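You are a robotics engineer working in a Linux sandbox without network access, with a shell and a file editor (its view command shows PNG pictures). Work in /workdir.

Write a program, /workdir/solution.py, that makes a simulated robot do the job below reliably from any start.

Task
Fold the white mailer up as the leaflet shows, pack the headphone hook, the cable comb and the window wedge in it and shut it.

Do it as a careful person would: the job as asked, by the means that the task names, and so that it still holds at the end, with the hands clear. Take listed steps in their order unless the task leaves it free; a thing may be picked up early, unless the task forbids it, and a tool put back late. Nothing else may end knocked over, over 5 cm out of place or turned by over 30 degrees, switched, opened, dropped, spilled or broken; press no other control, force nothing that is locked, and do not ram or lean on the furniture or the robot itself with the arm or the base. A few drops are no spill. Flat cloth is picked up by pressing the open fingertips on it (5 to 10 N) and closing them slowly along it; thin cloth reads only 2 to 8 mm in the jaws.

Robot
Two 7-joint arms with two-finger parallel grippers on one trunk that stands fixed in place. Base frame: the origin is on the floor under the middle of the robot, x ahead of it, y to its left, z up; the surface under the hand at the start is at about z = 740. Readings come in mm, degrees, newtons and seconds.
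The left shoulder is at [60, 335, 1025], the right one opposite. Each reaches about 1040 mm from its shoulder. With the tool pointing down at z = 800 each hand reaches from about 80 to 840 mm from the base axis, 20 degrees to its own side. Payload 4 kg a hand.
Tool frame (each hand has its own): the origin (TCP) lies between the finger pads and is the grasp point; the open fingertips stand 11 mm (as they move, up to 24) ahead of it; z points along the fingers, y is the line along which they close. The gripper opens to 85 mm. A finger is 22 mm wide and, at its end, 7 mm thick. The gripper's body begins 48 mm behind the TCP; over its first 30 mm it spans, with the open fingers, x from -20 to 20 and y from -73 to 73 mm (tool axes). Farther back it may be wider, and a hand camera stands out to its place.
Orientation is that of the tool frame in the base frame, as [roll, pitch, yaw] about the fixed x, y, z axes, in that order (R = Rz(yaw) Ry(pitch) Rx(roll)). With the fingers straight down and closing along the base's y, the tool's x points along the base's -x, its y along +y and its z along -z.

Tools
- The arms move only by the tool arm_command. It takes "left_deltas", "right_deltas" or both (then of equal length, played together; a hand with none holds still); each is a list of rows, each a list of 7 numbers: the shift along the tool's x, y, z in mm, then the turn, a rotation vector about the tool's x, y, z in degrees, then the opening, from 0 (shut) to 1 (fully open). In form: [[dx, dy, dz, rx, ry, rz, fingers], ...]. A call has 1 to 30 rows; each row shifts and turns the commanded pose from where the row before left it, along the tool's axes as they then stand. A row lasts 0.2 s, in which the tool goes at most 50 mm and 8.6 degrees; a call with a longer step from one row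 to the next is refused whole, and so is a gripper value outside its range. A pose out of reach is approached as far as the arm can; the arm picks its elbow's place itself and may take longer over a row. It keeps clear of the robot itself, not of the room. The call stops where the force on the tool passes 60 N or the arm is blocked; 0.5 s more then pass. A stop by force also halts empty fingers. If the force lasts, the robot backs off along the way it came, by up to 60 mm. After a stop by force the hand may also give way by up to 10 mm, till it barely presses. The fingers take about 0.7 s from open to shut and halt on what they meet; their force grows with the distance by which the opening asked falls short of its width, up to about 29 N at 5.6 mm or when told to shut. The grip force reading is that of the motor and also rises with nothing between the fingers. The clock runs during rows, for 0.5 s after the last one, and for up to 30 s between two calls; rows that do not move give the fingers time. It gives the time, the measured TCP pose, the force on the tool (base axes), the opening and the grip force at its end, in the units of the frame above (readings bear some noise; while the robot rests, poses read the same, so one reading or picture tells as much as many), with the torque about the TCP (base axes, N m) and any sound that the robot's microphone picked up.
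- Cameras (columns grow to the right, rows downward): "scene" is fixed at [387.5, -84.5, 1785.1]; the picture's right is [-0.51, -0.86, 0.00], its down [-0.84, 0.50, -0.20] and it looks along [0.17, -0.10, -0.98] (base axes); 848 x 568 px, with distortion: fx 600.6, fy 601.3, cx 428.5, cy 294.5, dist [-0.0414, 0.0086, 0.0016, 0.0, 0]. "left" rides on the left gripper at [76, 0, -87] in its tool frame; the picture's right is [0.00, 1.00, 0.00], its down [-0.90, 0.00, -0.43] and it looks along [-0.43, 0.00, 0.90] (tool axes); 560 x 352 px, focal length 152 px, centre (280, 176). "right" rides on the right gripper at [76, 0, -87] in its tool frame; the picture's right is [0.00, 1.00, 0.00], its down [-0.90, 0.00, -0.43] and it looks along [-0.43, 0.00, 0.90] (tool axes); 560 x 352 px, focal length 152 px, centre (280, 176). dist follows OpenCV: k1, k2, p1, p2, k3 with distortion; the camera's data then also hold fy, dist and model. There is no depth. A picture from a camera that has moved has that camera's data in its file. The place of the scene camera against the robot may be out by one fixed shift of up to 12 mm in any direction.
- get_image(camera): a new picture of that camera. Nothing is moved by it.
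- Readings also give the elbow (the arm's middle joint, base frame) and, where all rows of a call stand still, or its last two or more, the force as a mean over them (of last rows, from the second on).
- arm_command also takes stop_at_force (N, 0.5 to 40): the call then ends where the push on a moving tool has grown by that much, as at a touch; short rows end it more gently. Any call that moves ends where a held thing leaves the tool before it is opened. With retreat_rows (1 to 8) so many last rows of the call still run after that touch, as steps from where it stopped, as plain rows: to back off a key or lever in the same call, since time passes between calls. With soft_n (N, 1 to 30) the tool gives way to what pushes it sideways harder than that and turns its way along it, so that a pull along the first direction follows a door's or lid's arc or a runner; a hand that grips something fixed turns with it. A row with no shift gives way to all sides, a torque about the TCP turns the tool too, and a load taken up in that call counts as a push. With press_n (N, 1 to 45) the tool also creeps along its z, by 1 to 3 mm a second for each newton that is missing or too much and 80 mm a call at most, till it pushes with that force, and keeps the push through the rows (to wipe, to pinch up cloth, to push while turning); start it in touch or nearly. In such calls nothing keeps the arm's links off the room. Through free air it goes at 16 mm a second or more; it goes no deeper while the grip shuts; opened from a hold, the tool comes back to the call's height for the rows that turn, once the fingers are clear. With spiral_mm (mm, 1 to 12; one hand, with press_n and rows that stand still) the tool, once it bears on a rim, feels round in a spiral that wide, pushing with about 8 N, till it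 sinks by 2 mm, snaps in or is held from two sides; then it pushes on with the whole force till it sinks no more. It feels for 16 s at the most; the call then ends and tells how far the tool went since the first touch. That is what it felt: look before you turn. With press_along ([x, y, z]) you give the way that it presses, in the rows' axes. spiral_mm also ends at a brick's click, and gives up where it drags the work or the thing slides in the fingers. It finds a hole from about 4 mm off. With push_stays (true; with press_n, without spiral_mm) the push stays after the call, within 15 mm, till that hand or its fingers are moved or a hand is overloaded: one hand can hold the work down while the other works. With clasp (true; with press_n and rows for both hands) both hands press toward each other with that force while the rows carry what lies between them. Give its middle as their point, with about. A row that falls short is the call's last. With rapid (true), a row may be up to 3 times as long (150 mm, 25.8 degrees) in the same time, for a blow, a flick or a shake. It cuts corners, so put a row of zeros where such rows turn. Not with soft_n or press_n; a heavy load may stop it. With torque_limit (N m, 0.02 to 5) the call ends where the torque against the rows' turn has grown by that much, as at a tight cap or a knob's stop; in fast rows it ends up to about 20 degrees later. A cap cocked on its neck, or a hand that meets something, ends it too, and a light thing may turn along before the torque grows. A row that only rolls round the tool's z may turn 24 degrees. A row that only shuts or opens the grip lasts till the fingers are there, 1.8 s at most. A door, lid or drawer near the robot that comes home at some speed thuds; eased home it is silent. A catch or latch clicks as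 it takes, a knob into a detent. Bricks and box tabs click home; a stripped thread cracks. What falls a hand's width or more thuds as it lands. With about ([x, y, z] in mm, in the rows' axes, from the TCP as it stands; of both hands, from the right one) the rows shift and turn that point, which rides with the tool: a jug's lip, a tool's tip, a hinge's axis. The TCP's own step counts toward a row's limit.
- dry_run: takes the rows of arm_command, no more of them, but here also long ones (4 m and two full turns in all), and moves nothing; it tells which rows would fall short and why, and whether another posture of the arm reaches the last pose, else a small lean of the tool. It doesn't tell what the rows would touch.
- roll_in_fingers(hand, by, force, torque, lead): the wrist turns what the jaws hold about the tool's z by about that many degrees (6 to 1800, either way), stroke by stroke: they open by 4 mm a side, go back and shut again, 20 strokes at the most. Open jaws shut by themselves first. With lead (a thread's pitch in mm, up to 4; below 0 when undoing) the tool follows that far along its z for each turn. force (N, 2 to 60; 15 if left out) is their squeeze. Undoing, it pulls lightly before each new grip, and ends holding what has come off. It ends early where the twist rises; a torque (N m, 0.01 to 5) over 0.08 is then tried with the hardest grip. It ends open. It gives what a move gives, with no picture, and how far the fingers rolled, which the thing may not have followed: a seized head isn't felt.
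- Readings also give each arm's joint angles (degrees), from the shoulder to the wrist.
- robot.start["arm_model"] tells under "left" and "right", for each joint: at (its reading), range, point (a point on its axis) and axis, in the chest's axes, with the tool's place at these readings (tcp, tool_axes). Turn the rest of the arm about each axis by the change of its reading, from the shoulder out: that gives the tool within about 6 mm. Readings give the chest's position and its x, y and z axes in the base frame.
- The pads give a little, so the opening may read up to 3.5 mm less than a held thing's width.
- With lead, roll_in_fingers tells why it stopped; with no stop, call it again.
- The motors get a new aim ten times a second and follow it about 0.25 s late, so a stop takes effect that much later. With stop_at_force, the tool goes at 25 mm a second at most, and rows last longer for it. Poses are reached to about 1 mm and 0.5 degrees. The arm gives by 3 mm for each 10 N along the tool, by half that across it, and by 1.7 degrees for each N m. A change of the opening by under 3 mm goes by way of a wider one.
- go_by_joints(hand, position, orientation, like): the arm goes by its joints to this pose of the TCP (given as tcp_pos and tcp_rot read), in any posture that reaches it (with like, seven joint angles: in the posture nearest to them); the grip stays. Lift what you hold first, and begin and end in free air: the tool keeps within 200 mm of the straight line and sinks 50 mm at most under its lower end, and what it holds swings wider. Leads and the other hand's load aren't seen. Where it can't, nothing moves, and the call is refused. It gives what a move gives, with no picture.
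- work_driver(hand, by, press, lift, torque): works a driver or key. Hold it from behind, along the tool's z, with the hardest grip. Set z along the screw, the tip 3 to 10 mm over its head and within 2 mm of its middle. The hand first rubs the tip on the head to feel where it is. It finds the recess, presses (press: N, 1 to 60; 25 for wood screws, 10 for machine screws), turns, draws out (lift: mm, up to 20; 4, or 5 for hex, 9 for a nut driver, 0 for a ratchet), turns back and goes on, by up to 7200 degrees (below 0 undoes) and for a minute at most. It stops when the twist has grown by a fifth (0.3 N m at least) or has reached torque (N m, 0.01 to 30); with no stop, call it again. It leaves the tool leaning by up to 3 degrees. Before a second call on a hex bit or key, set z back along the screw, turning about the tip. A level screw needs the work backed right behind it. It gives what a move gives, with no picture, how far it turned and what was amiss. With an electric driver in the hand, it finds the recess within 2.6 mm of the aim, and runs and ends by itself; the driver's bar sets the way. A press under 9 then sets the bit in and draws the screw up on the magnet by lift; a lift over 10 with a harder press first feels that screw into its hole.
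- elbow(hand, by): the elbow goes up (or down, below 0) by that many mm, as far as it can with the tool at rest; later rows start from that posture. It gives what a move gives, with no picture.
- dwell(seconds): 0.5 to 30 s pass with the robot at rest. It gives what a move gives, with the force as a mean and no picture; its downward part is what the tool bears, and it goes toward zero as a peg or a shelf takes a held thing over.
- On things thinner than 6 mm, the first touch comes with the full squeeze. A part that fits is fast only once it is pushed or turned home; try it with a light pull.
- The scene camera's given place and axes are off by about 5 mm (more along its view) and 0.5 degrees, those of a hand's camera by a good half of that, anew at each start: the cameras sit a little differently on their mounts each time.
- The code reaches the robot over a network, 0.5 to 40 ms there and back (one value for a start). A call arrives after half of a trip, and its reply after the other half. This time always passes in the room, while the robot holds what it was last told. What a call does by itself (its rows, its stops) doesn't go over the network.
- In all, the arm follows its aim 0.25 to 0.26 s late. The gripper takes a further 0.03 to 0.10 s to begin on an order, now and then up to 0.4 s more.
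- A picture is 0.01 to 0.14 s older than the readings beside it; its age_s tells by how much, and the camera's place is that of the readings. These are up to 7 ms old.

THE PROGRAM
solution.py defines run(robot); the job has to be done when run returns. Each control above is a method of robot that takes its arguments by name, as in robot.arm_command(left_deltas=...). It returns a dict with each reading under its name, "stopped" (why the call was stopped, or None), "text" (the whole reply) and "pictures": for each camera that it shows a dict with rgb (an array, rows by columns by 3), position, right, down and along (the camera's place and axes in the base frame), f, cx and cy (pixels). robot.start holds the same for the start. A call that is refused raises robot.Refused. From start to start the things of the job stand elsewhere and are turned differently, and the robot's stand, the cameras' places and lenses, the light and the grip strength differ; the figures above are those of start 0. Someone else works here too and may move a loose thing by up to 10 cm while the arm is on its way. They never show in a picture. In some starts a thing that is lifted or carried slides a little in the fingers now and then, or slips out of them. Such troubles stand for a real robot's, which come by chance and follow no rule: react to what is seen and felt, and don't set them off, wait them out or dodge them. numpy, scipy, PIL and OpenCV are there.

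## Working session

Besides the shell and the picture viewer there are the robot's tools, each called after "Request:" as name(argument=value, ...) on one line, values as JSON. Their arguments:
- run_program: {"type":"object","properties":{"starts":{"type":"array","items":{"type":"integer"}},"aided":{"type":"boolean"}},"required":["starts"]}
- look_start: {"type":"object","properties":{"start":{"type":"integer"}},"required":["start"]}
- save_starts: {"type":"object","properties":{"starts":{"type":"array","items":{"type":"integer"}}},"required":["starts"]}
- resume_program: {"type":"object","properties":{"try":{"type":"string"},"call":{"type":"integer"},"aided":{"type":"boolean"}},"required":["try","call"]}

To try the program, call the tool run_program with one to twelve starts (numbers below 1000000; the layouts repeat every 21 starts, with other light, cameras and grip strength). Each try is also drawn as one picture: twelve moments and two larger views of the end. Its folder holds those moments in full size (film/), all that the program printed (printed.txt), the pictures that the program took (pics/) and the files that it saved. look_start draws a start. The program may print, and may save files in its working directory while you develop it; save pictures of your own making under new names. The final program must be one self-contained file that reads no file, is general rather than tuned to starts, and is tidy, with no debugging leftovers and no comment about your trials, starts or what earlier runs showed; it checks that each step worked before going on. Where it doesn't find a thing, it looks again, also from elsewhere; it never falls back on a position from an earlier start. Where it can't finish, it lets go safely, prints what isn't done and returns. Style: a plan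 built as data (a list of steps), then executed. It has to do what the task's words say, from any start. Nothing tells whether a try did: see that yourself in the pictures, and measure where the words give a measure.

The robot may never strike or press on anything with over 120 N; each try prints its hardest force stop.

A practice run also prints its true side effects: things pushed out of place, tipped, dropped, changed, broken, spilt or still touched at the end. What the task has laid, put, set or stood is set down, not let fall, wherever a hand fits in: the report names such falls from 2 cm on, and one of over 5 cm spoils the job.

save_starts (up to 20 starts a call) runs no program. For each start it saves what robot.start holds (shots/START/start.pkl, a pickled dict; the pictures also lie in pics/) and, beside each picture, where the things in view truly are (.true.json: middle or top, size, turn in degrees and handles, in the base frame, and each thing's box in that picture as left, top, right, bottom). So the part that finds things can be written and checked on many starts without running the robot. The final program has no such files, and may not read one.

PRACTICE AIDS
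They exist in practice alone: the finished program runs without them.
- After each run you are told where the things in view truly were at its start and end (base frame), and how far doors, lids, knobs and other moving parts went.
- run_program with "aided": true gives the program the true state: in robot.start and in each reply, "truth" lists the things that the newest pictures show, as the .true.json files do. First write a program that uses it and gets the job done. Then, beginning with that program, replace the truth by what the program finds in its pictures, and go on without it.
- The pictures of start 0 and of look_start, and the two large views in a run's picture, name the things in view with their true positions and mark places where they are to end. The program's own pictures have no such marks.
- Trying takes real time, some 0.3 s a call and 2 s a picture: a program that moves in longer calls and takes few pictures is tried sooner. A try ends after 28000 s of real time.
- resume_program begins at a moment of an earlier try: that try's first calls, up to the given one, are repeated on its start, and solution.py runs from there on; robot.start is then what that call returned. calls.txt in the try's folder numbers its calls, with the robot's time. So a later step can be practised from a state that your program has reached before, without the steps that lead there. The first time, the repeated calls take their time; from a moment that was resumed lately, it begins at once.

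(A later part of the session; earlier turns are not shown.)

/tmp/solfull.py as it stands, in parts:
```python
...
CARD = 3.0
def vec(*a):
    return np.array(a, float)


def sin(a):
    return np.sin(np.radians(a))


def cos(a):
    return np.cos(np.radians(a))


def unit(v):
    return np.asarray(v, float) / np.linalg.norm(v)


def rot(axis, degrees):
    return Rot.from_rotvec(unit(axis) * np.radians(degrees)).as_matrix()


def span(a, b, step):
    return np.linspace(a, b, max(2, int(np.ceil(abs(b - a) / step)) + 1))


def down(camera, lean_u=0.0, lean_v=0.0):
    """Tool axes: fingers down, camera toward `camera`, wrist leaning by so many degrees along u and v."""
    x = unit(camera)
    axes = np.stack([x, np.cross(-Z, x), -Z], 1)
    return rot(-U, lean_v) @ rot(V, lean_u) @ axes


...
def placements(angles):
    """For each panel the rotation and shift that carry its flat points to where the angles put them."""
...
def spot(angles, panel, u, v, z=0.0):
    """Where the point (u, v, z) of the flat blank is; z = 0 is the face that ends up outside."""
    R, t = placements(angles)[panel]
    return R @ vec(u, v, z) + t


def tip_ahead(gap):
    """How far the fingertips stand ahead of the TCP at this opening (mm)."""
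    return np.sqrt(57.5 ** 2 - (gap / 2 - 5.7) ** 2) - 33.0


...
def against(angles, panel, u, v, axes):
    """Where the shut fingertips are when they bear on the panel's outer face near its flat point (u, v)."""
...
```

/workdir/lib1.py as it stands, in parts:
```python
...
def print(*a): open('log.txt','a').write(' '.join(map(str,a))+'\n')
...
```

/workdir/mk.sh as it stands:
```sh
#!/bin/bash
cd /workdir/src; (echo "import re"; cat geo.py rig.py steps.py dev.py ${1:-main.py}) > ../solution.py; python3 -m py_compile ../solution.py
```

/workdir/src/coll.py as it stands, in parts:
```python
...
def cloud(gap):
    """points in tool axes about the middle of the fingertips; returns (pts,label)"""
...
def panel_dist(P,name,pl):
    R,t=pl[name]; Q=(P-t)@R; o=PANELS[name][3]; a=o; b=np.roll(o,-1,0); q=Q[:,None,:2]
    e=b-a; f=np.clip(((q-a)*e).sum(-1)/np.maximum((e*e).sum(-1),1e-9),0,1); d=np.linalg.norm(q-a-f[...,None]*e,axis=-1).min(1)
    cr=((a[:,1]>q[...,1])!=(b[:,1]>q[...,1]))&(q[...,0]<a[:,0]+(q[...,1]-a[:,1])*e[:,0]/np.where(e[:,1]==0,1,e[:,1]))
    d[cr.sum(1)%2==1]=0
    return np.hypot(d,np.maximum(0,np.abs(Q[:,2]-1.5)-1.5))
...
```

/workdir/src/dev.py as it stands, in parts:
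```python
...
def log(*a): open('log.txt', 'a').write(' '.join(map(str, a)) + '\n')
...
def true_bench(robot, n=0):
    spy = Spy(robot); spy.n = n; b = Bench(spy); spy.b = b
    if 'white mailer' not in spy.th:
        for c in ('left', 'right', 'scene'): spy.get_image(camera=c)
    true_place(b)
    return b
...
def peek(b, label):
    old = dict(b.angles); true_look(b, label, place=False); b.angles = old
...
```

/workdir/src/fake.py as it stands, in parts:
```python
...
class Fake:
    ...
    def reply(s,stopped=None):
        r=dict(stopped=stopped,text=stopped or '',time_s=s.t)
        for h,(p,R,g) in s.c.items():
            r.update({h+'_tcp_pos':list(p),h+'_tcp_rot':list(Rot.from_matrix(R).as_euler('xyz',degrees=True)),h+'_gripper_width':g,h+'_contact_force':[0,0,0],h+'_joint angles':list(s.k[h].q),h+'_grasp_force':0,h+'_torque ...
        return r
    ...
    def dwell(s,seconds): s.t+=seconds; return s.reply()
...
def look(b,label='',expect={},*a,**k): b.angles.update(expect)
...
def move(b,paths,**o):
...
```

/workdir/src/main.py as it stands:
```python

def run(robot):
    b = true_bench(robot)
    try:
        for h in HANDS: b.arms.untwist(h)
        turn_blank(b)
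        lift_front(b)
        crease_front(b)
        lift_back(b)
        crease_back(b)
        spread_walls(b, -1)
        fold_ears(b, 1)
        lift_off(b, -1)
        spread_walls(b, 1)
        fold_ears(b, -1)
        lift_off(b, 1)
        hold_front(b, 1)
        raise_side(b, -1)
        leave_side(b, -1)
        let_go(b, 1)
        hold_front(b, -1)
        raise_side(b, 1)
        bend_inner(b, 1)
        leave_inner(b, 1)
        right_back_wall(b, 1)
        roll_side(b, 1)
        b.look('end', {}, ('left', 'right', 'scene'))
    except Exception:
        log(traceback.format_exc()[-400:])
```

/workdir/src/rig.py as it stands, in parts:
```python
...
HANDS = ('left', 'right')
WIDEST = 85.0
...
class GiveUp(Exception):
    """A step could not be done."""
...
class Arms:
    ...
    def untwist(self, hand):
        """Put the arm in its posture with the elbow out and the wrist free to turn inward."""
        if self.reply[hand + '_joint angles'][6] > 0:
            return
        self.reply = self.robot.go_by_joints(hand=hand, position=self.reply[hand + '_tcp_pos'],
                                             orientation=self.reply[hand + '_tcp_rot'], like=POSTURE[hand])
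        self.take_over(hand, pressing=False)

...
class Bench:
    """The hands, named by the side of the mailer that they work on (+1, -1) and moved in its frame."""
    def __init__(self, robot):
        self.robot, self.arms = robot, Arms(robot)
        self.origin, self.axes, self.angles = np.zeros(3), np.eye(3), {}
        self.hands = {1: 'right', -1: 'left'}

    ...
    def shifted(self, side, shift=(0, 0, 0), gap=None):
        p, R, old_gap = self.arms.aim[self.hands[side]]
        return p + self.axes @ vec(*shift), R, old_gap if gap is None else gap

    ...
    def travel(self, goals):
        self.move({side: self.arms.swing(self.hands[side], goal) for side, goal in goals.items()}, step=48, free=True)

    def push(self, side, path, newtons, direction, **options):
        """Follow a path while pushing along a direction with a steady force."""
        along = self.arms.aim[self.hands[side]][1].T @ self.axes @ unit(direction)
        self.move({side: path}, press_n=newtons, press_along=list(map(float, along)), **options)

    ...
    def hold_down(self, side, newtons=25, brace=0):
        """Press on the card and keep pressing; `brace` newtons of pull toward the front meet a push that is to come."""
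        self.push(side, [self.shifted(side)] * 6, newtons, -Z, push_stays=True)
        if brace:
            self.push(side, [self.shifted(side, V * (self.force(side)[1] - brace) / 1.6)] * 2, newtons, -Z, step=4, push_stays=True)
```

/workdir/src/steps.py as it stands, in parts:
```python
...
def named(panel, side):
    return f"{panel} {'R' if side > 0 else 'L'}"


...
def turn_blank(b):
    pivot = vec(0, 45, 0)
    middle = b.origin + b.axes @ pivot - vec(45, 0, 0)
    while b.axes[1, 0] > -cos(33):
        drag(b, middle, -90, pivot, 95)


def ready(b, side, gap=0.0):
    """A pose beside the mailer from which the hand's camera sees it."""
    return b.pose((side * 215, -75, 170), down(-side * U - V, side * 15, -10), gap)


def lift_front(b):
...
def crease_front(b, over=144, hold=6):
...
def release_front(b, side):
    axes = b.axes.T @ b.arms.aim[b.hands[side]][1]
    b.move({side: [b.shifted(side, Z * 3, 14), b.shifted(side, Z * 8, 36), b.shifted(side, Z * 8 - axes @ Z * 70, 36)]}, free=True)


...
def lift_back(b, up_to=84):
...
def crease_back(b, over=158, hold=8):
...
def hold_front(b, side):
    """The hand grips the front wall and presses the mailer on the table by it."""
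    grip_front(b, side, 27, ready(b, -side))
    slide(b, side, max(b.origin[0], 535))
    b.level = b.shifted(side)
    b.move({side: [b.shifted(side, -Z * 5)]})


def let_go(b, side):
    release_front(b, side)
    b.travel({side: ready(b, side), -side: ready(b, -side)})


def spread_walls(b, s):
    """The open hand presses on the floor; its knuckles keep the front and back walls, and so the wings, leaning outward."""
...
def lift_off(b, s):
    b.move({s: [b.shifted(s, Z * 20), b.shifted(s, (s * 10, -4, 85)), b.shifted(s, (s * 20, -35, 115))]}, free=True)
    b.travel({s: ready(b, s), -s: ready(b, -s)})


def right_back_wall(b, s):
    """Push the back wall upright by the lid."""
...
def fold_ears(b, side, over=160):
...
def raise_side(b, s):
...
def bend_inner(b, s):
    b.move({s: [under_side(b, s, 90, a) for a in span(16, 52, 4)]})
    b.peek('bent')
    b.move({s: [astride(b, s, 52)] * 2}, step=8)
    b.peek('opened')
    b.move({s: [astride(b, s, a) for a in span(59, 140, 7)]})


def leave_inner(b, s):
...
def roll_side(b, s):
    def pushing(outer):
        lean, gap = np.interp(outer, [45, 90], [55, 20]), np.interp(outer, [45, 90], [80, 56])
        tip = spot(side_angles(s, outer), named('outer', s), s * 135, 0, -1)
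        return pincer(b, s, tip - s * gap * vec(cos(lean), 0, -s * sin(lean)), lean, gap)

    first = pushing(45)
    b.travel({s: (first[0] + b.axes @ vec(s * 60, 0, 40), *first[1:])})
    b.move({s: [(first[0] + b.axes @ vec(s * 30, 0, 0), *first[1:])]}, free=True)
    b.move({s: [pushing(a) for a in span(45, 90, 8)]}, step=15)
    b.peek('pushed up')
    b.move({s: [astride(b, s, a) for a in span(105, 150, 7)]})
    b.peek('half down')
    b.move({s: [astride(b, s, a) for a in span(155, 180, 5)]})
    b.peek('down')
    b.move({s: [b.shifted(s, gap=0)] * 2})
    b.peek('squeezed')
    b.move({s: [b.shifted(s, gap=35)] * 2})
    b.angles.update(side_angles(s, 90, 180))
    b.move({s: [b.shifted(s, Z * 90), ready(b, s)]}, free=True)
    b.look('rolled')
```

View /workdir/tmp/o.png

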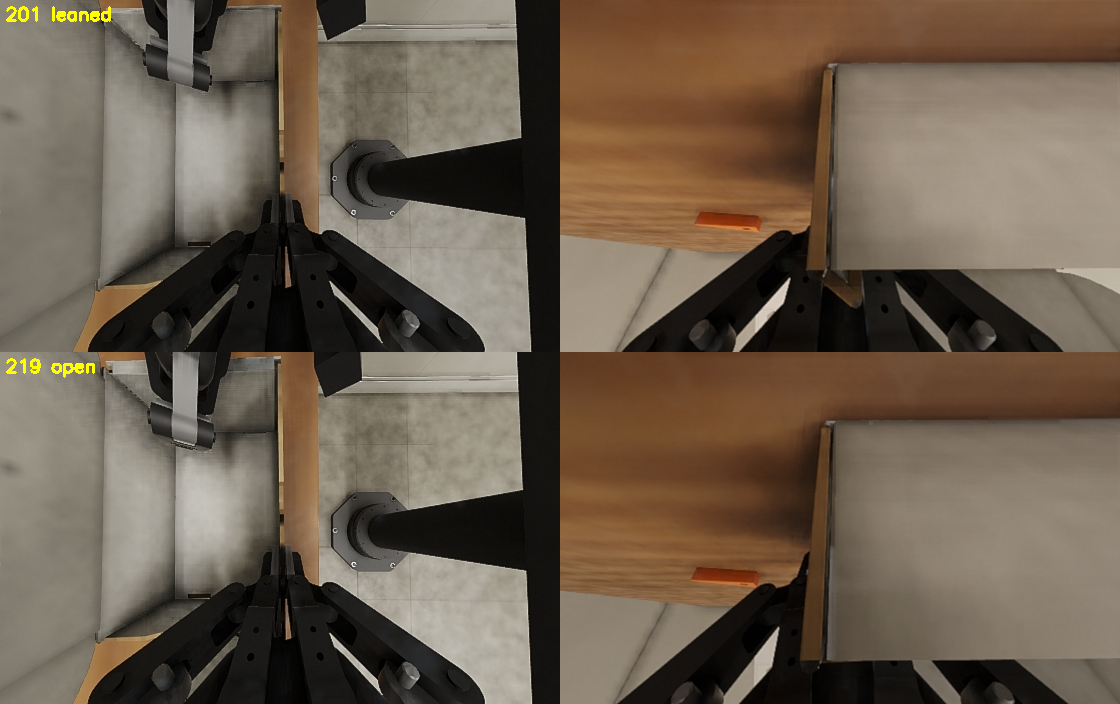

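```bash
cd /workdir
python3 - <<'E'
import json,numpy as np
for i in range(21):
    th={}
    for c in ['scene','left','right']:
        for t in json.load(open(f'shots/{i}/pics/000_{c}.true.json'))['things']: th[t['name']]=t
    m=th['white mailer']; o=f"{i:2d} M {m['centre'][0]:.0f},{m['centre'][1]:.0f},{m['yaw']:.0f} "
    for n in ('headphone hook','window wedge','cable comb'):
        t=th.get(n)
        if not t: o+=f' | {n[-4:]} ?'; continue
        x,y=t['centre'][:2]; d=np.array([x-60,y-np.sign(y)*335]); rel=(t['yaw']-np.degrees(np.arctan2(d[1],d[0]))+90)%180-90
        o+=f" | {n[-4:]} {x:.0f},{y:.0f} yaw{t['yaw']:.0f} r{np.hypot(*d):.0f} rel{rel:.0f}"
    l=[t for n,t in th.items() if 'leaf' in n]
    print(o, l[0]['centre'] if l else '')
print([ (n,t) for n,t in th.items() if 'white mailer ' not in n])
E
```

```text
 0 M 510,-74,-65  | hook 498,-472 yaw-146 r459 rel51 | edge 799,-292 yaw-115 r740 rel62 | comb 618,187 yaw54 r577 rel69 
 1 M 551,77,-78  | hook 447,-199 yaw17 r410 rel-2 | edge 651,-187 yaw119 r609 rel-75 | comb 655,297 yaw-34 r596 rel-30 
 2 M 507,-36,-88  | hook 770,-282 yaw11 r712 rel7 | edge 686,-258 yaw-109 r631 rel64 | comb 653,182 yaw59 r612 rel73 
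 3 M 442,-50,-81  | hook 517,-354 yaw-140 r457 rel42 | edge 733,-222 yaw-152 r682 rel18 | comb 777,229 yaw151 r725 rel-21 
 4 M 561,2,-64  | hook 889,-206 yaw-48 r839 rel-57 | edge 693,-263 yaw-112 r637 rel62 | comb 631,307 yaw136 r572 rel-41 
 5 M 557,-41,-62  | hook 557,-318 yaw-71 r497 rel-73 | edge 684,-424 yaw-52 r630 rel-44 | comb 747,212 yaw-49 r698 rel-39 
 6 M 472,-72,-72  | hook 585,-369 yaw-111 r526 rel73 | edge 695,-216 yaw77 r646 rel66 | comb 480,174 yaw112 r450 rel-47 
 7 M 556,-2,-102  | hook 588,-302 yaw16 r529 rel12 | edge 688,-238 yaw-16 r635 rel-25 | comb 584,279 yaw-111 r527 rel75 
 8 M 634,8,74  | hook 572,-291 yaw-46 r514 rel-51 | edge 713,-199 yaw47 r667 rel35 | comb 572,311 yaw18 r513 rel21 
 9 M 506,53,-90  | hook 598,-248 yaw156 r545 rel-33 | edge 635,-130 yaw28 r610 rel8 | comb 725,258 yaw-5 r669 rel2 
10 M 498,-157,-75  | hook 715,-377 yaw-25 r656 rel-21 | edge 787,-270 yaw-8 r730 rel-13 | comb 672,113 yaw21 r651 rel41 
11 M 584,-64,-64  | hook 798,-350 yaw21 r738 rel22 | edge 802,-248 yaw69 r747 rel62 | comb 782,189 yaw-16 r737 rel-5 
12 M 428,-5,-81  | hook 621,-182 yaw178 r581 rel-17 | edge 427,-323 yaw177 r367 rel-5 | comb 664,193 yaw-92 r620 rel-79 
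13 M 495,50,-108  | hook 774,-230 yaw-90 r722 rel82 | edge 570,-171 yaw-160 r536 rel2 | comb 756,283 yaw-49 r698 rel-45 
14 M 574,-22,-93  | hook 887,-226 yaw110 r834 rel-78 | edge 709,-256 yaw-105 r654 rel68 | comb 852,176 yaw-141 r808 rel50 
15 M 564,-50,-69  | hook 837,-325 yaw-39 r777 rel-40 | edge 775,-232 yaw33 r722 rel25 | comb 806,175 yaw60 r763 rel72 
16 M 553,5,-92  | hook 752,-206 yaw-44 r704 rel-55 | edge 653,-333 yaw82 r593 rel82 | comb 785,262 yaw-1 r729 rel5 
17 M 576,-19,-107  | hook 632,-395 yaw-97 r575 rel89 | edge 856,-304 yaw117 r797 rel-65 | comb 601,286 yaw123 r543 rel-52 
18 M 492,4,-85  | hook 601,-299 yaw107 r542 rel-77 | edge 779,-191 yaw-167 r733 rel2 | comb 636,273 yaw-154 r579 rel32 
19 M 447,56,-86  | hook 611,-168 yaw-150 r576 rel13 | edge 744,-267 yaw-122 r687 rel52 | comb 625,294 yaw46 r566 rel50 
20 M 552,-50,-63  | hook 721,-305 yaw22 r662 rel19 | edge 765,-163 yaw166 r726 rel-28 | comb 716,305 yaw111 r657 rel-66 
[('white mailer', {'name': 'white mailer', 'centre': [552.0, -50.0, 741.0], 'size': [186.0, 113.0, 3.0], 'yaw': -63.0, 'tilt': 0, 'foot_top_z': [740.0, 743.0], 'box': [310, 123, 387, 187]}), ('headphone hook', {'name': 'headphone hook', 'centre': [721.0, -305.0, 748.0], 'size': [70.0, 40.0, 16.0], 'yaw': 22.0, 'tilt': 0, 'foot_top_z': [740.0, 756.0], 'box': [253, 197, 270, 219]}), ('cable comb', {'name': 'cable comb', 'centre': [716.0, 305.0, 748.0], 'size': [68.0, 26.0, 16.0], 'yaw': 111.0, 'tilt': 0, 'foot_top_z': [740.0, 756.0], 'box': [436, 200, 465, 215]}), ('window wedge', {'name': 'window wedge', 'centre': [765.0, -163.0, 748.0], 'size': [70.0, 32.0, 16.0], 'yaw': 166.0, 'tilt': 0, 'foot_top_z': [740.0, 756.0], 'box': [295, 210, 312, 229]})]
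```

```bash
cd /workdir/src; cat > t2.py <<'E'
from coll import *
import itertools,sys
P0,L0=cloud(0); P0,L0=P0[::4],L0[::4]; keep=P0[:,2]>-260; P0,L0=P0[keep],L0[keep]
def score(a,psi,lu,lv,v=176):
    R=down(-V*cos(psi)-U*sin(psi),lu,lv); worst=(99,'')
    L=np.interp(a,[0,40,100,170],[8,14,8,-4])
    base={'front':90,'back':87,'lid':L,'tuck':68,'wing R':a,'outer R':90,'top R':90,'inner R':90}
    tip=against(base,'wing R',82+42,v,R); P=P0@R.T+tip; nonpad=L0!='pad'
    pl=placements(base)
    for n in ('tuck','front','top R','outer R','back'):
        d=panel_dist(P,n,pl); worst=min(worst,(d.min(),n+'/'+L0[d.argmin()]))
    for n in ('wing R','lid'):
        d=panel_dist(P[nonpad],n,pl); worst=min(worst,(d.min()*2+4,n))
    worst=min(worst,(P[nonpad,2].min()-20,'table'))
    return worst
def one(a):
    r=sorted(((score(a,*c),c) for c in itertools.product((-20,0,25,50,90),(35,45,55,65,75),(-55,-40,-25,-10,5,20))),reverse=True)
    return f'{a} '+' | '.join(f'{c} {s[0]:.0f} {s[1]}' for s,c in r[:9])
if __name__=='__main__':
  from multiprocessing import Pool
  for o in Pool(2).imap(one,(0,45,90,130,170)): print(o)
E
time OMP_NUM_THREADS=1 python3 t2.py
```

```text
0 (0, 75, 20) 21 wing R | (25, 75, 20) 21 wing R | (0, 65, 20) 20 wing R | (90, 75, 20) 20 wing R | (0, 55, 20) 20 wing R | (25, 65, 20) 20 wing R | (0, 35, 20) 20 wing R | (25, 75, 5) 19 wing R | (0, 45, 20) 19 wing R
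45 (0, 75, 20) 39 wing R | (25, 75, 20) 37 wing R | (25, 75, 5) 37 wing R | (25, 65, 20) 37 wing R | (25, 55, 20) 36 wing R | (0, 65, 20) 36 wing R | (50, 75, -10) 36 wing R | (25, 75, -10) 36 wing R | (50, 75, -25) 35 wing R
90 (90, 65, 5) 40 wing R | (90, 65, 20) 40 wing R | (90, 75, 5) 40 top R/pad | (90, 75, 20) 40 top R/pad | (50, 75, -55) 39 wing R | (90, 65, -10) 39 top R/pad | (25, 75, -55) 39 wing R | (90, 65, -55) 39 top R/pad | (50, 75, -25) 39 wing R
130 (-20, 55, -55) 38 table | (-20, 45, -55) 36 tuck/link | (-20, 35, -55) 34 tuck/link | (-20, 65, -40) 34 tuck/link | (50, 75, -55) 33 top R/link | (0, 65, -55) 33 table | (50, 75, -40) 33 wing R | (0, 55, -55) 33 tuck/link | (25, 75, -55) 33 top R/link
170 (0, 45, -55) 26 outer R/cam | (0, 35, -55) 24 tuck/base | (-20, 45, -55) 24 tuck/link | (-20, 35, -55) 22 tuck/base | (0, 55, -55) 20 wing R | (-20, 45, -40) 19 tuck/link | (50, 75, -55) 18 wing R | (-20, 55, -55) 17 wing R | (25, 65, -55) 17 tuck/link
real	0m8.390s
user	0m12.439s
sys	0m1.115s
```

```bash
cd /workdir; python3 - <<'E'
import json,numpy as np,cv2
rows=[]
for n in ('headphone hook','window wedge','cable comb'):
    c=[]
    for i in range(21):
        for cam in ['scene','left','right']:
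            for t in json.load(open(f'shots/{i}/pics/000_{cam}.true.json'))['things']:
                if t['name']==n:
                    l,tp,r,b=t['box']; c.append(((r-l)*(b-tp),i,cam,t['box']))
    c.sort(reverse=True); ims=[]
    for _,i,cam,(l,tp,r,b) in c[:6]:
        im=cv2.imread(f'shots/{i}/pics/000_{cam}.png'); x,y=(l+r)//2,(tp+b)//2
        ims.append(cv2.resize(cv2.getRectSubPix(im,(60,60),(x,y)),(180,180),interpolation=cv2.INTER_CUBIC))
    rows.append(np.hstack(ims))
cv2.imwrite('tmp/o.png',np.vstack(rows))
E
```

```text
Traceback (most recent call last):
  File "<stdin>", line 9, in <module>
KeyError: 'box'
```

View /workdir/tmp/o.png

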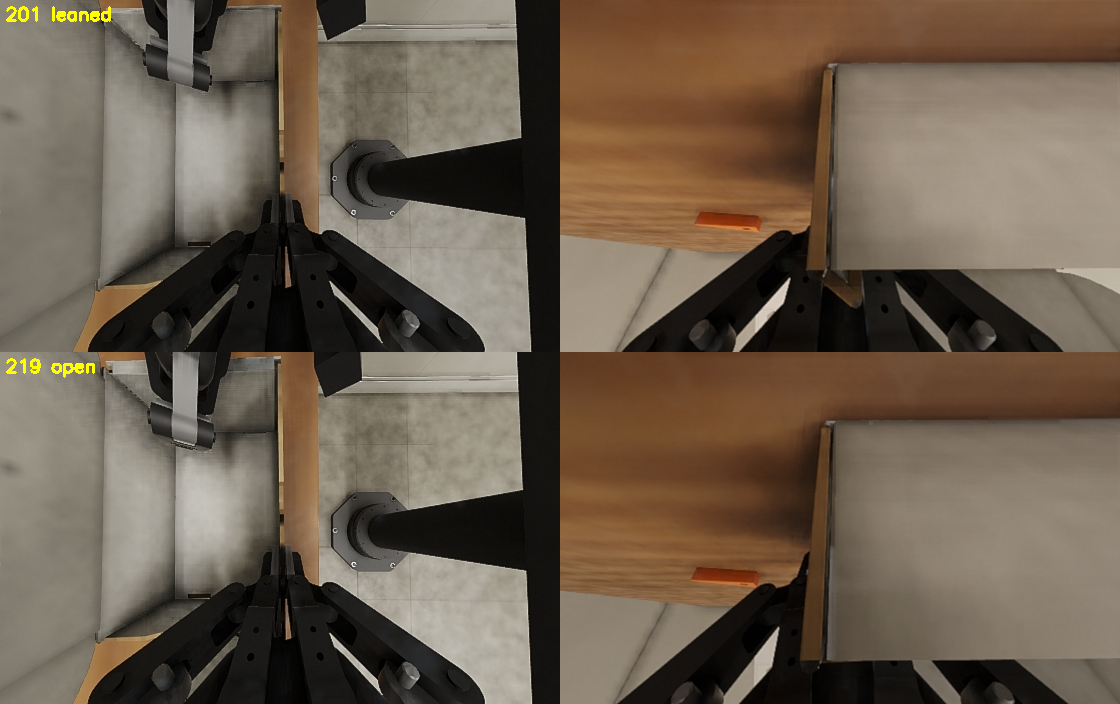

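```bash
cd /workdir; python3 - <<'E'
import json,numpy as np,cv2
rows=[]
for n in ('headphone hook','window wedge','cable comb'):
    c=[]
    for i in range(21):
        for cam in ['scene','left','right']:
            for t in json.load(open(f'shots/{i}/pics/000_{cam}.true.json'))['things']:
                if t['name']==n and 'box' in t:
                    l,tp,r,b=t['box']; c.append(((r-l)*(b-tp),i,cam,t['box']))
    c.sort(reverse=True); ims=[]
    for _,i,cam,(l,tp,r,b) in c[:6]:
        im=cv2.imread(f'shots/{i}/pics/000_{cam}.png'); x,y=(l+r)//2,(tp+b)//2
        ims.append(cv2.resize(cv2.getRectSubPix(im,(60,60),(x,y)),(180,180),interpolation=cv2.INTER_CUBIC))
    rows.append(np.hstack(ims))
cv2.imwrite('tmp/o.png',np.vstack(rows))
E
```

```text
(no output)
```

View /workdir/tmp/o.png

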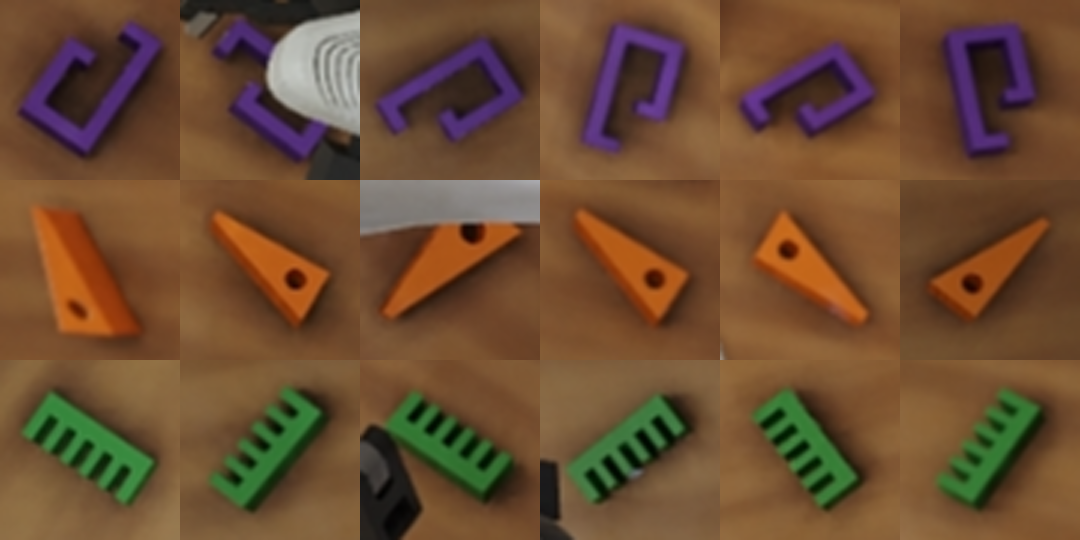

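```bash
cd /workdir; cat tmp/rect.py | head -40; cat geo0.py | head -40; python3 -c "
import pickle
d=pickle.load(open('shots/3/start.pkl','rb'))
print({k:(v if k!='rgb' else v.shape) for k,v in d['pictures']['scene'].items()}); print({k:(v if k!='rgb' else v.shape) for k,v in d['pictures']['left'].items()})"
```

```text
import json,pickle,numpy as np,cv2
def proj(cam,P):
    P=np.asarray(P,float)-np.asarray(cam['position'])
    x=P@cam['right']/(P@cam['along']); y=P@cam['down']/(P@cam['along'])
    if 'dist' in cam:
        k1,k2,p1,p2,k3=cam['dist']; r2=x*x+y*y; k=1+k1*r2+k2*r2**2+k3*r2**3
        x,y=x*k+2*p1*x*y+p2*(r2+2*x*x), y*k+p1*(r2+2*y*y)+2*p2*x*y
    return np.stack([cam['cx']+cam['f']*x,cam['cy']+cam.get('fy',cam['f'])*y],-1)
ims=[]
for i in range(21):
    st=pickle.load(open(f'shots/{i}/start.pkl','rb')); cam=st['pictures']['scene']
    x,y=np.meshgrid(np.arange(1100,200,-3),np.arange(500,-500,-3),indexing='ij')
    p=proj(cam,np.stack([x,y,x*0+740],-1)).astype(np.float32)
    im=cv2.remap(cam['rgb'],p[...,0],p[...,1],cv2.INTER_AREA)
    for X in range(300,1100,100): cv2.line(im,(0,(1100-X)//3),(14,(1100-X)//3),(0,255,255),1)
    cv2.putText(im,str(i),(20,20),0,0.7,(255,255,0),2); ims.append(im)
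ims+= [ims[0]*0]*3
cv2.imwrite('tmp/rect.png',np.vstack([np.hstack(ims[r*6:r*6+6]) for r in range(4)])[...,::-1])
import json,pickle,numpy as np,cv2
from collections import defaultdict
def proj(cam,P):
    P=np.asarray(P,float)-np.asarray(cam['position'])
    x=P@cam['right']/(P@cam['along']); y=P@cam['down']/(P@cam['along'])
    if 'dist' in cam:
        k1,k2,p1,p2,k3=cam['dist']; r2=x*x+y*y; k=1+k1*r2+k2*r2**2+k3*r2**3
        x,y=x*k+2*p1*x*y+p2*(r2+2*x*x), y*k+p1*(r2+2*y*y)+2*p2*x*y
    return np.stack([cam['cx']+cam['f']*x,cam['cy']+cam.get('fy',cam['f'])*y],-1)
acc=defaultdict(list); ims=[]
for i in range(21):
    th={}
    for c in ['scene','left','right']:
        for t in json.load(open(f'/workdir/shots/{i}/pics/000_{c}.true.json'))['things']: th[t['name']]=t
    m=th['white mailer']; a=np.radians(m['yaw']); R=np.array([[np.cos(a),-np.sin(a),0],[np.sin(a),np.cos(a),0],[0,0,1]]); c=np.array(m['centre']); c[2]=740
    for n,t in th.items():
        if 'pivot' in t:
            acc[n].append(np.r_[(np.array(t['pivot'])-c)@R,(np.array(t['centre'])-c)@R,np.array(t['axis'])@R])
    st=pickle.load(open(f'shots/{i}/start.pkl','rb')); cam=st['pictures']['scene']
    s=2.5
    u,v=np.meshgrid(np.arange(-250*s,250*s)/s,np.arange(300*s,-150*s,-1)/s)
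    P=np.stack([u,v,u*0+3],-1)@R.T+c
    p=proj(cam,P).astype(np.float32)
    ims.append(cv2.remap(cam['rgb'],p[...,0],p[...,1],cv2.INTER_CUBIC))
    print(i,st['left_tcp_pos'],st['left_tcp_rot'],st['right_tcp_pos'],st['right_tcp_rot'],cam['position'])
for n,v in acc.items(): print(n,len(v),np.round(np.mean(v,0),1))
ref=ims[4]; g=lambda im:cv2.GaussianBlur(np.clip((im[...,2].astype(np.float32)/(im[...,0]+1.)),0,1).astype(np.float32),(0,0),2)
out=[];Ws=[]
mask=np.zeros(ref.shape[:2],np.uint8); m0=(g(ref)>0.8).astype(np.uint8); n,l=cv2.connectedComponents(m0); mask=cv2.dilate((l==l[750,625]).astype(np.uint8),np.ones((41,41),np.uint8))
for i in [0,2,4,5,6,7,10,11,13,14,16,17,18]:
    W=np.eye(3,dtype=np.float32)
    try:
        cc,W=cv2.findTransformECC(g(ref),g(ims[i]),W,cv2.MOTION_HOMOGRAPHY,(3,100,1e-6),mask,5)
    except Exception as e: print(i,'fail'); continue
    Ws.append(W)
    print(i,cc)
    out.append(cv2.warpPerspective(ims[i],W,ref.shape[1::-1],flags=cv2.INTER_CUBIC|cv2.WARP_INVERSE_MAP).astype(np.float32))
Wm=np.mean(Ws,0)
M=np.median(out,0); M=cv2.warpPerspective(M,Wm,ref.shape[1::-1],flags=cv2.INTER_CUBIC)
np.save('tmp/blank_mean.npy',M)
{'position': array([ 321.9, -143.7, 1777.8]), 'right': array([ 0.1481, -0.989 ,  0.    ]), 'down': array([-0.9644, -0.1444, -0.2217]), 'along': array([ 0.2192,  0.0328, -0.9751]), 'f': 553.8, 'cx': 428.5, 'cy': 294.5, 'fy': 554.4, 'dist': array([-0.0414,  0.0086,  0.0016,  0.    ,  0.    ]), 'model': 'radial', 'age_s': 0.041, 'rgb': (568, 848, 3)}
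{'position': array([ 371. ,  106.1, 1139.5]), 'right': array([3.0e-04, 1.0e+00, 1.2e-03]), 'down': array([ 9.032e-01, -8.000e-04,  4.292e-01]), 'along': array([ 4.292e-01,  9.000e-04, -9.032e-01]), 'f': 151.7, 'cx': 280.0, 'cy': 176.0, 'age_s': 0.037, 'rgb': (352, 560, 3)}
```

```bash
cd /workdir; cat > tmp/items.py <<'E'
import json,pickle,numpy as np,cv2
def proj(cam,P):
    P=np.asarray(P,float)-np.asarray(cam['position'])
    x=P@cam['right']/(P@cam['along']); y=P@cam['down']/(P@cam['along'])
    if 'dist' in cam:
        k1,k2,p1,p2,k3=cam['dist']; r2=x*x+y*y; k=1+k1*r2+k2*r2**2+k3*r2**3
        x,y=x*k+2*p1*x*y+p2*(r2+2*x*x), y*k+p1*(r2+2*y*y)+2*p2*x*y
    return np.stack([cam['cx']+cam['f']*x,cam['cy']+cam.get('fy',cam['f'])*y],-1)
rows=[]
for n in ('headphone hook','window wedge','cable comb'):
    ims=[]
    for i in range(21):
        for t in json.load(open(f'shots/{i}/pics/000_scene.true.json'))['things']:
            if t['name']==n:
                cam=pickle.load(open(f'shots/{i}/start.pkl','rb'))['pictures']['scene']; a=np.radians(t['yaw'])
                u,v=np.meshgrid(np.arange(-250,250)/5,np.arange(175,-175,-1)/5)
                P=np.stack([u*np.cos(a)-v*np.sin(a),u*np.sin(a)+v*np.cos(a),u*0+8],-1)+t['centre']
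                p=proj(cam,P).astype(np.float32); ims.append(cv2.remap(cam['rgb'],p[...,0],p[...,1],cv2.INTER_CUBIC).astype(np.float32))
    f=lambda im:{'h':im[...,2]-im[...,1],'w':im[...,0]-im[...,1]-im[...,2],'c':im[...,1]-im[...,0]}[n[0]]
    ref=f(ims[2]); out=[];S=[]
    for im in ims:
        r=cv2.matchTemplate(np.pad(f(im),70,mode='edge'),ref,cv2.TM_CCOEFF_NORMED); y,x=np.unravel_index(r.argmax(),r.shape)
        if r.max()>.75: out.append(np.roll(im,(70-y,70-x),(0,1))); S.append((70-y,70-x))
    M=np.roll(np.median(out,0),-np.mean(S,0).astype(int),(0,1)).clip(0,255).astype(np.uint8).copy(); print(n,len(out))
    for k in range(0,500,50): cv2.line(M,(k,0),(k,349),(255,255,255) if k==250 else (90,90,90),1)
    for k in range(25,350,50): cv2.line(M,(0,k),(499,k),(255,255,255) if k==175 else (90,90,90),1)
    rows.append(M)
cv2.imwrite('tmp/o.png',np.hstack(rows)[...,::-1])
E
python3 tmp/items.py
```

```text
headphone hook 14
window wedge 15
cable comb 18
```

View /workdir/tmp/o.png

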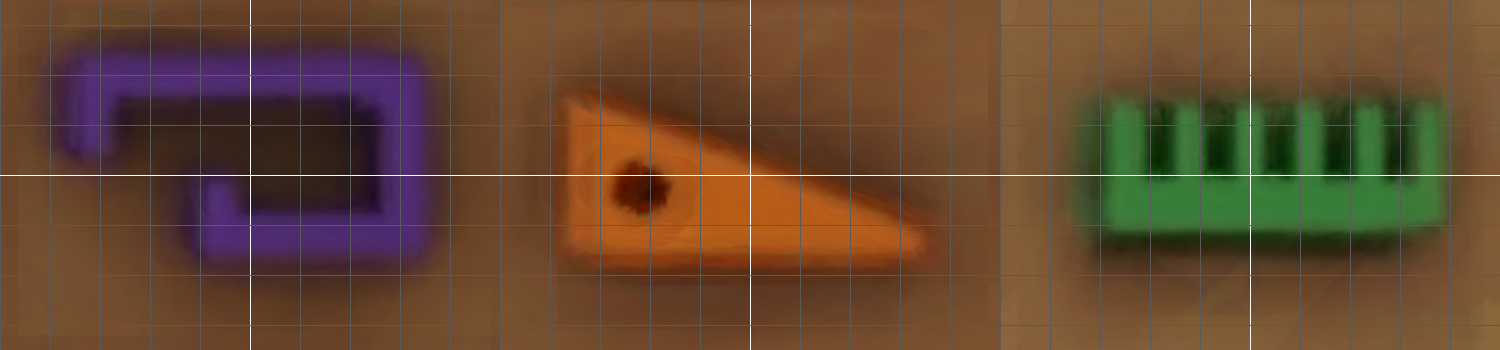

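```bash
cd /workdir/src; python3 - <<'E'
s=open('steps.py').read()
i=s.index("    b.move({s: [b.shifted(s, gap=0)] * 2})\n    b.peek('squeezed')")
s=s[:i]+'''

def latch_side(b, s):
    """Astride the doubled wall, the hand leans back and its palm presses the wall's top down till the tabs click."""
    axes = down(-V, 0, -33)
    b.move({s: [b.pose((s * 90.3, 41, 20), axes, 12), b.pose((s * 90.3, 41, 12), axes, 12), b.pose((s * 90.3, 41, 12), axes, 6)]}, step=5)
    for newtons in (24, 35, 41, 46):
        b.push(s, [b.shifted(s)] * 8, newtons, -Z, push_stays=True)
        if 'click' in b.arms.reply['text']:
            break
    b.move({s: [b.shifted(s, gap=30)] * 2})
    b.angles.update({named(panel, s): 90 for panel in ('outer', 'top', 'inner')})
    b.move({s: [b.pose((s * 90.3, 33, 26), axes, 30)]}, step=8)
    b.look('latched')


def hold_side(b, s):
    """The hand that is astride a side wall grips it, and the other lets go of the front wall."""
    b.move({s: [b.shifted(s, gap=0)] * 2})
    release_front(b, -s)
    b.travel({-s: ready(b, -s)})
    b.look('side held')


def leave_walls(b):
    for s in b.hands:
        b.move({s: [b.shifted(s, gap=30), b.shifted(s, (0, -30, 65), 30)]}, free=True)
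    b.travel({s: ready(b, s) for s in b.hands})
    b.look('walls done')


# ---------------------------------------------------------------- packing
# name: (point and width of the grip across it, of the grip along it, its place in the mailer along u)
GRIPS = {'window wedge': ((-10, -2.6), 27, (0, -10), 70, 53),
         'cable comb': ((0, 0), 26, (0, 0), 68, -53),
         'headphone hook': ((6, 0), 40, (0, 10), 70, 0)}


def shoulder(b, side):
    return vec(60, -side * 335 if b.hands[1] == 'right' else side * 335, 1025)


def grasp_pose(b, side, name, lengthwise, leans):
    """The pose round the thing with the least lean that the arm reaches, or None."""
    middle, axes = b.items[name]
    point, width = GRIPS[name][2:4] if lengthwise else GRIPS[name][:2]
    tip = middle + axes @ vec(*point, 0)
    camera = axes @ (V if lengthwise else U)
    camera = camera * np.sign(camera @ rot(Z, -side * 15) @ (shoulder(b, side) - tip))
    for lean in leans:
        R = rot(np.cross(Z, camera), lean) @ down(camera)
        tip[2] = b.origin[2] + 3.5 + 11 * sin(lean)
        if np.linalg.norm(tip - 330 * R @ Z + Z * 50 - shoulder(b, side)) < 722:
            return tip - R @ Z * tip_ahead(width), R, width
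    return None


def pick(b, side, pose):
    p, R, width = pose
    wide = min(WIDEST, width + 30)
    b.travel({side: (p - R @ Z * 110, R, wide)})
    b.move({side: [(p + R @ Z * (tip_ahead(width) - tip_ahead(wide)) * 0, R, wide)]}, step=25, free=True)
    b.move({side: [(p, R, width + 4), (p, R, 0.0), (p, R, 0.0)]})
    b.move({side: [(p + Z * 40, R, 0.0)]}, step=20)
    if b.arms.gap(b.hands[side]) < 8:
        raise GiveUp('it is not in the fingers')


def set_down(b, side, pose):
    """Lower the held thing along the last stretch till it stands, and open the fingers a little."""
    p, R, _ = pose
    b.move({side: [(p + Z * 7, R, 0.0)]}, step=20)
    b.move({side: [(p - Z * 4, R, 0.0)]}, step=3, stop_at_force=3)
    gap = min(WIDEST, b.arms.gap(b.hands[side]) + 11)
    b.move({side: [b.shifted(side, Z * 1, gap)] * 2})
    b.move({side: [b.shifted(side, b.axes.T @ R @ Z * -20), b.shifted(side, b.axes.T @ R @ Z * -110)]}, free=True)


def bring_near(b, side, name):
    """Set a thing that lies too far off for a plain grip down nearer to the shoulder."""
    middle, axes = b.items[name]
    toward = (shoulder(b, side) - middle) * vec(1, 1, 0)
    pose = grasp_pose(b, side, name, abs(unit(toward) @ axes @ V) > cos(48), range(15, 50, 5))
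    if pose is None:
        raise GiveUp(f'the {name} is out of reach')
    others = [place for other, (place, _) in b.items.items() if other != name]
    spots = [middle + toward - rot(Z, turn) @ unit(toward) * r for r in (670, 630, 590) for turn in (0, -5, 5, -10, 10)]
    shift = max(spots, key=lambda p: min(110, np.linalg.norm(p - b.origin) - 110, *(np.linalg.norm(p - q) for q in others))) - middle
    pick(b, side, pose)
    b.move({side: [(pose[0] + shift + Z * 40, pose[1], 0.0)]})
    set_down(b, side, (pose[0] + shift, *pose[1:]))
    b.items[name] = (middle + shift, axes)


def pack(b, name):
    b.find(name)
    side = 1 if (b.items[name][0] - b.origin) @ b.axes @ U > 0 else -1
    if grasp_pose(b, side, name, False, (12, 20)) is None:
        bring_near(b, side, name)
        b.find(name)
    p, R, width = grasp_pose(b, side, name, False, (12, 20))
    middle, lean, u = b.items[name][0], np.degrees(np.arccos(-R[2, 2])), GRIPS[name][4]
    tilt = -np.sign(u) * 22
    axes = rot(V, tilt) @ down(-V, 0, -lean)
    along = (p + R @ Z * tip_ahead(width) - middle) @ unit(R[:, 0] * vec(1, 1, 0))
    goal = b.pose((u, 3 - along, CARD + 3.5 + 11 * sin(lean) + (width / 2 + 2) * sin(abs(tilt))), axes, width)
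    pick(b, side, (p, R, width))
    b.move({side: [(p - R @ Z * 40 + Z * 70, R, 0.0)]})
    b.travel({side: (goal[0] + b.axes @ vec(side * 170 - u, -25, 100), b.axes @ down(-V, 0, -lean), 0.0)})
    b.move({side: [(goal[0] + b.axes @ vec(0, -25, 100), goal[1], 0.0), (goal[0] + b.axes @ vec(0, -4, 60), goal[1], 0.0)]}, free=True)
    set_down(b, side, goal)
    b.travel({side: ready(b, side)})
    del b.items[name]
    b.look('packed')


# ---------------------------------------------------------------- shutting
def press_wall(b, s):
    """The shut fingers, leaning clear of the lid's way, press on a side wall's top."""
    axes = down(-V, s * 35, -8)
    b.travel({s: b.pose((s * 135, -15, 110), axes), -s: ready(b, -s)})
    b.move({s: [b.pose((s * 97, -5, 80), axes), b.pose((s * 89.5, -5, 72), axes)]}, step=20, free=True)
    b.hold_down(s, 24)
    b.look('wall pressed')


def leave_wall(b, s):
    b.move({s: [b.shifted(s, (s * 5, 0, 14)), b.shifted(s, (s * 60, -15, 40)), ready(b, s)]}, free=True)


def on_tuck(b, s, lid, tuck, gap=0.0, off=0.0):
    """The fingers round the tuck flap's corner, from the side."""
    angles = {**b.angles, 'lid': lid, 'tuck': tuck}
    x, z = vec(-s * sin(25), cos(25), 0), vec(-s * cos(25), -sin(25), 0)
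    axes = placements(angles)['tuck'][0] @ np.stack([x, np.cross(z, x), z], 1)
    return b.pose(spot(angles, 'tuck', s * 54, 257, CARD / 2) - axes @ Z * off, axes, gap)


def fold_tuck(b, s, over=120):
    lid = b.angles['lid']
    b.travel({s: on_tuck(b, s, lid, 0, 50, 90)})
    b.move({s: [on_tuck(b, s, lid, 0, 50)]}, step=25, free=True)
    b.move({s: [on_tuck(b, s, lid, 0, gap) for gap in (25, 0, 0)]})
    b.peek('tuck held')
    b.move({s: [on_tuck(b, s, lid, a) for a in span(0, over, 8)]})
    b.robot.dwell(seconds=2)
    b.peek('tuck over')
    b.move({s: [on_tuck(b, s, lid, a) for a in span(over, 68, 8)]})
    b.move({s: [on_tuck(b, s, lid, 68, 30), on_tuck(b, s, lid, 68, 30), on_tuck(b, s, lid, 68, 30, 90)]}, free=True)
    b.angles['tuck'] = 68
    b.look('tuck done')


def wing_pose(b, s, angle, give, shift=(0, 0, 0)):
    axes = down(-V, s * 50, np.interp(angle, [0, 90, 170], [12, -12, -42]))
    angles = {**b.angles, named('wing', s): angle, 'lid': b.angles['lid'] + give}
    return b.pose(against(angles, named('wing', s), s * 121, 180, axes) + vec(*shift), axes)


def fold_wing(b, s, over=172):
    b.travel({s: wing_pose(b, s, 0, 0, (s * 75, 22, 20))})
    b.move({s: [wing_pose(b, s, 0, 0, (0, 22, 0))]}, free=True)
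    b.move({s: [wing_pose(b, s, a, np.interp(a, [0, 30, 90, over], [0, 5, 0, -10])) for a in span(0, over, 12)]})
    b.robot.dwell(seconds=4)
    b.peek('wing over')
    b.move({s: [wing_pose(b, s, a, np.interp(a, [90, over], [0, -10])) for a in span(over, 80, 20)]})
    b.angles[named('wing', s)] = 90
    b.move({s: [wing_pose(b, s, 80, 0, (s * 50, -10, 10)), ready(b, s)]}, free=True)
    b.look('wing done')


def round_corner(b, s, lid, lean, gap, back=22, shift=(0, 0, 0)):
    """The open hand over the lid's edge: its far finger bears on the lid, so far `back` from the tuck flap."""
    axes = down(-s * U, 0, -lean)
    far = spot({**b.angles, 'lid': lid}, 'lid', s * 12, 228.7 - back)
    return b.pose(far - gap / 2 * vec(0, cos(lean), sin(lean)) + vec(*shift), axes, gap)


def shut_lid(b, s):
    lid = b.angles['lid']
    b.travel({s: round_corner(b, s, lid, 8, 80, shift=(s * 60, 0, 80))})
    b.move({s: [round_corner(b, s, lid, 8, 80, shift=(0, 4, 70)), round_corner(b, s, lid, 8, 80, shift=(0, 8, 0))]}, step=25, free=True)
    b.move({s: [round_corner(b, s, a, np.interp(a, [lid, 50], [8, 44]), 80) for a in span(lid, 50, 5)]})
    b.peek('lid half down')
    b.move({s: [round_corner(b, s, 50, 48, gap) for gap in span(80, 37, 6)]})
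    b.peek('tuck in')
    b.move({s: [round_corner(b, s, a, np.interp(a, [50, 70], [48, 36]), 37) for a in span(50, 70, 4)]})
    b.peek('entered')
    b.move({s: [round_corner(b, s, 70, lean, gap) for lean, gap in ((28, 42), (20, 55), (14, 70))]})
    b.peek('freed')
    b.move({s: [round_corner(b, s, a, 8, 70) for a in span(72, 90 + 90 - b.angles['back'], 4)]}, step=5)
    b.peek('down')
    b.move({s: [b.shifted(s, Z * 20), b.shifted(s, (s * 30, -10, 90)), ready(b, s)]}, free=True)
    b.angles.update(lid=90, tuck=90)
    b.look('shut')
'''
open('steps.py','w').write(s)
s=open('rig.py').read()
s=s.replace("self.hands = {1: 'right', -1: 'left'}","self.hands, self.items = {1: 'right', -1: 'left'}, {}")
open('rig.py','w').write(s)
s=open('dev.py').read()
s+='''def true_find(b, name):
    if hasattr(b.robot.r, 'k') and name in b.items: return
    if not hasattr(b.robot.r, 'k'):
        b.robot.fresh = set()
        for c in ('left', 'right', 'scene'):
            b.robot.get_image(camera=c)
            if name in b.robot.fresh: break
        t = b.robot.th[name]; log('FIND', name, t['centre'], t['yaw'], t['tilt'], name in b.robot.fresh)
    for n in GRIPS:
        if n in b.robot.th and (n == name or n not in b.items): t = b.robot.th[n]; b.items[n] = (vec(*t['centre']), rot(Z, t['yaw']))
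Bench.find = true_find
'''
open('dev.py','w').write(s)
open('main.py','w').write('''

def run(robot):
    b = true_bench(robot)
    try:
        for h in HANDS: b.arms.untwist(h)
        turn_blank(b)
        lift_front(b)
        crease_front(b)
        lift_back(b)
        crease_back(b)
        spread_walls(b, -1)
        fold_ears(b, 1)
        lift_off(b, -1)
        spread_walls(b, 1)
        fold_ears(b, -1)
        lift_off(b, 1)
        hold_front(b, 1)
        raise_side(b, -1)
        bend_inner(b, -1)
        leave_inner(b, -1)
        let_go(b, 1)
        hold_front(b, -1)
        raise_side(b, 1)
        bend_inner(b, 1)
        leave_inner(b, 1)
        right_back_wall(b, 1)
        roll_side(b, 1)
        latch_side(b, 1)
        hold_side(b, 1)
        roll_side(b, -1)
        latch_side(b, -1)
        leave_walls(b)
        for name in GRIPS: pack(b, name)
        press_wall(b, -1)
        fold_tuck(b, 1)
        fold_wing(b, 1)
        leave_wall(b, -1)
        press_wall(b, 1)
        fold_wing(b, -1)
        shut_lid(b, -1)
        leave_wall(b, 1)
        b.look('end', {}, ('left', 'right', 'scene'))
    except Exception:
        log(traceback.format_exc()[-400:])
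''')
E
cd ..; ./mk.sh; cd src; time C=1 OMP_NUM_THREADS=1 python3 -u fake.py 9 14
```

```text
   spread_walls@467 card 3 l:link/tuck 12/13 
   spread_walls@468 card 0 l:link/lid 2/9 
   spread_walls@468 card 1 r:link/front 8/9 
   grip_front@375 card 4 r:link/front ear R 4/5 
   grip_front@375 card 0 l:link/inner L 2/5 
   right_back_wall@484 card 0 r:link/wing R 7/8 
   right_back_wall@486 card 0 r:pad/lid 2/30 
   release_front@382 card 0 l:link/inner L 2/7 
   pick@658 card 0 r:link/wing R 10/12 
   pick@659 card 0 r:link/wing R 2/8 
9 t=271  [fold_ears: short=-66(r@511) joint=0(r4@511)] [roll_side: joint=1(r7@590)] [latch_side: arms=-6(@603)] [leave_walls: arms=3(@624)]
14 t=273  [fold_ears: joint=1(l7@512)] [roll_side: joint=0(l7@590)]
real	0m41.898s
user	0m41.460s
sys	0m1.991s
```

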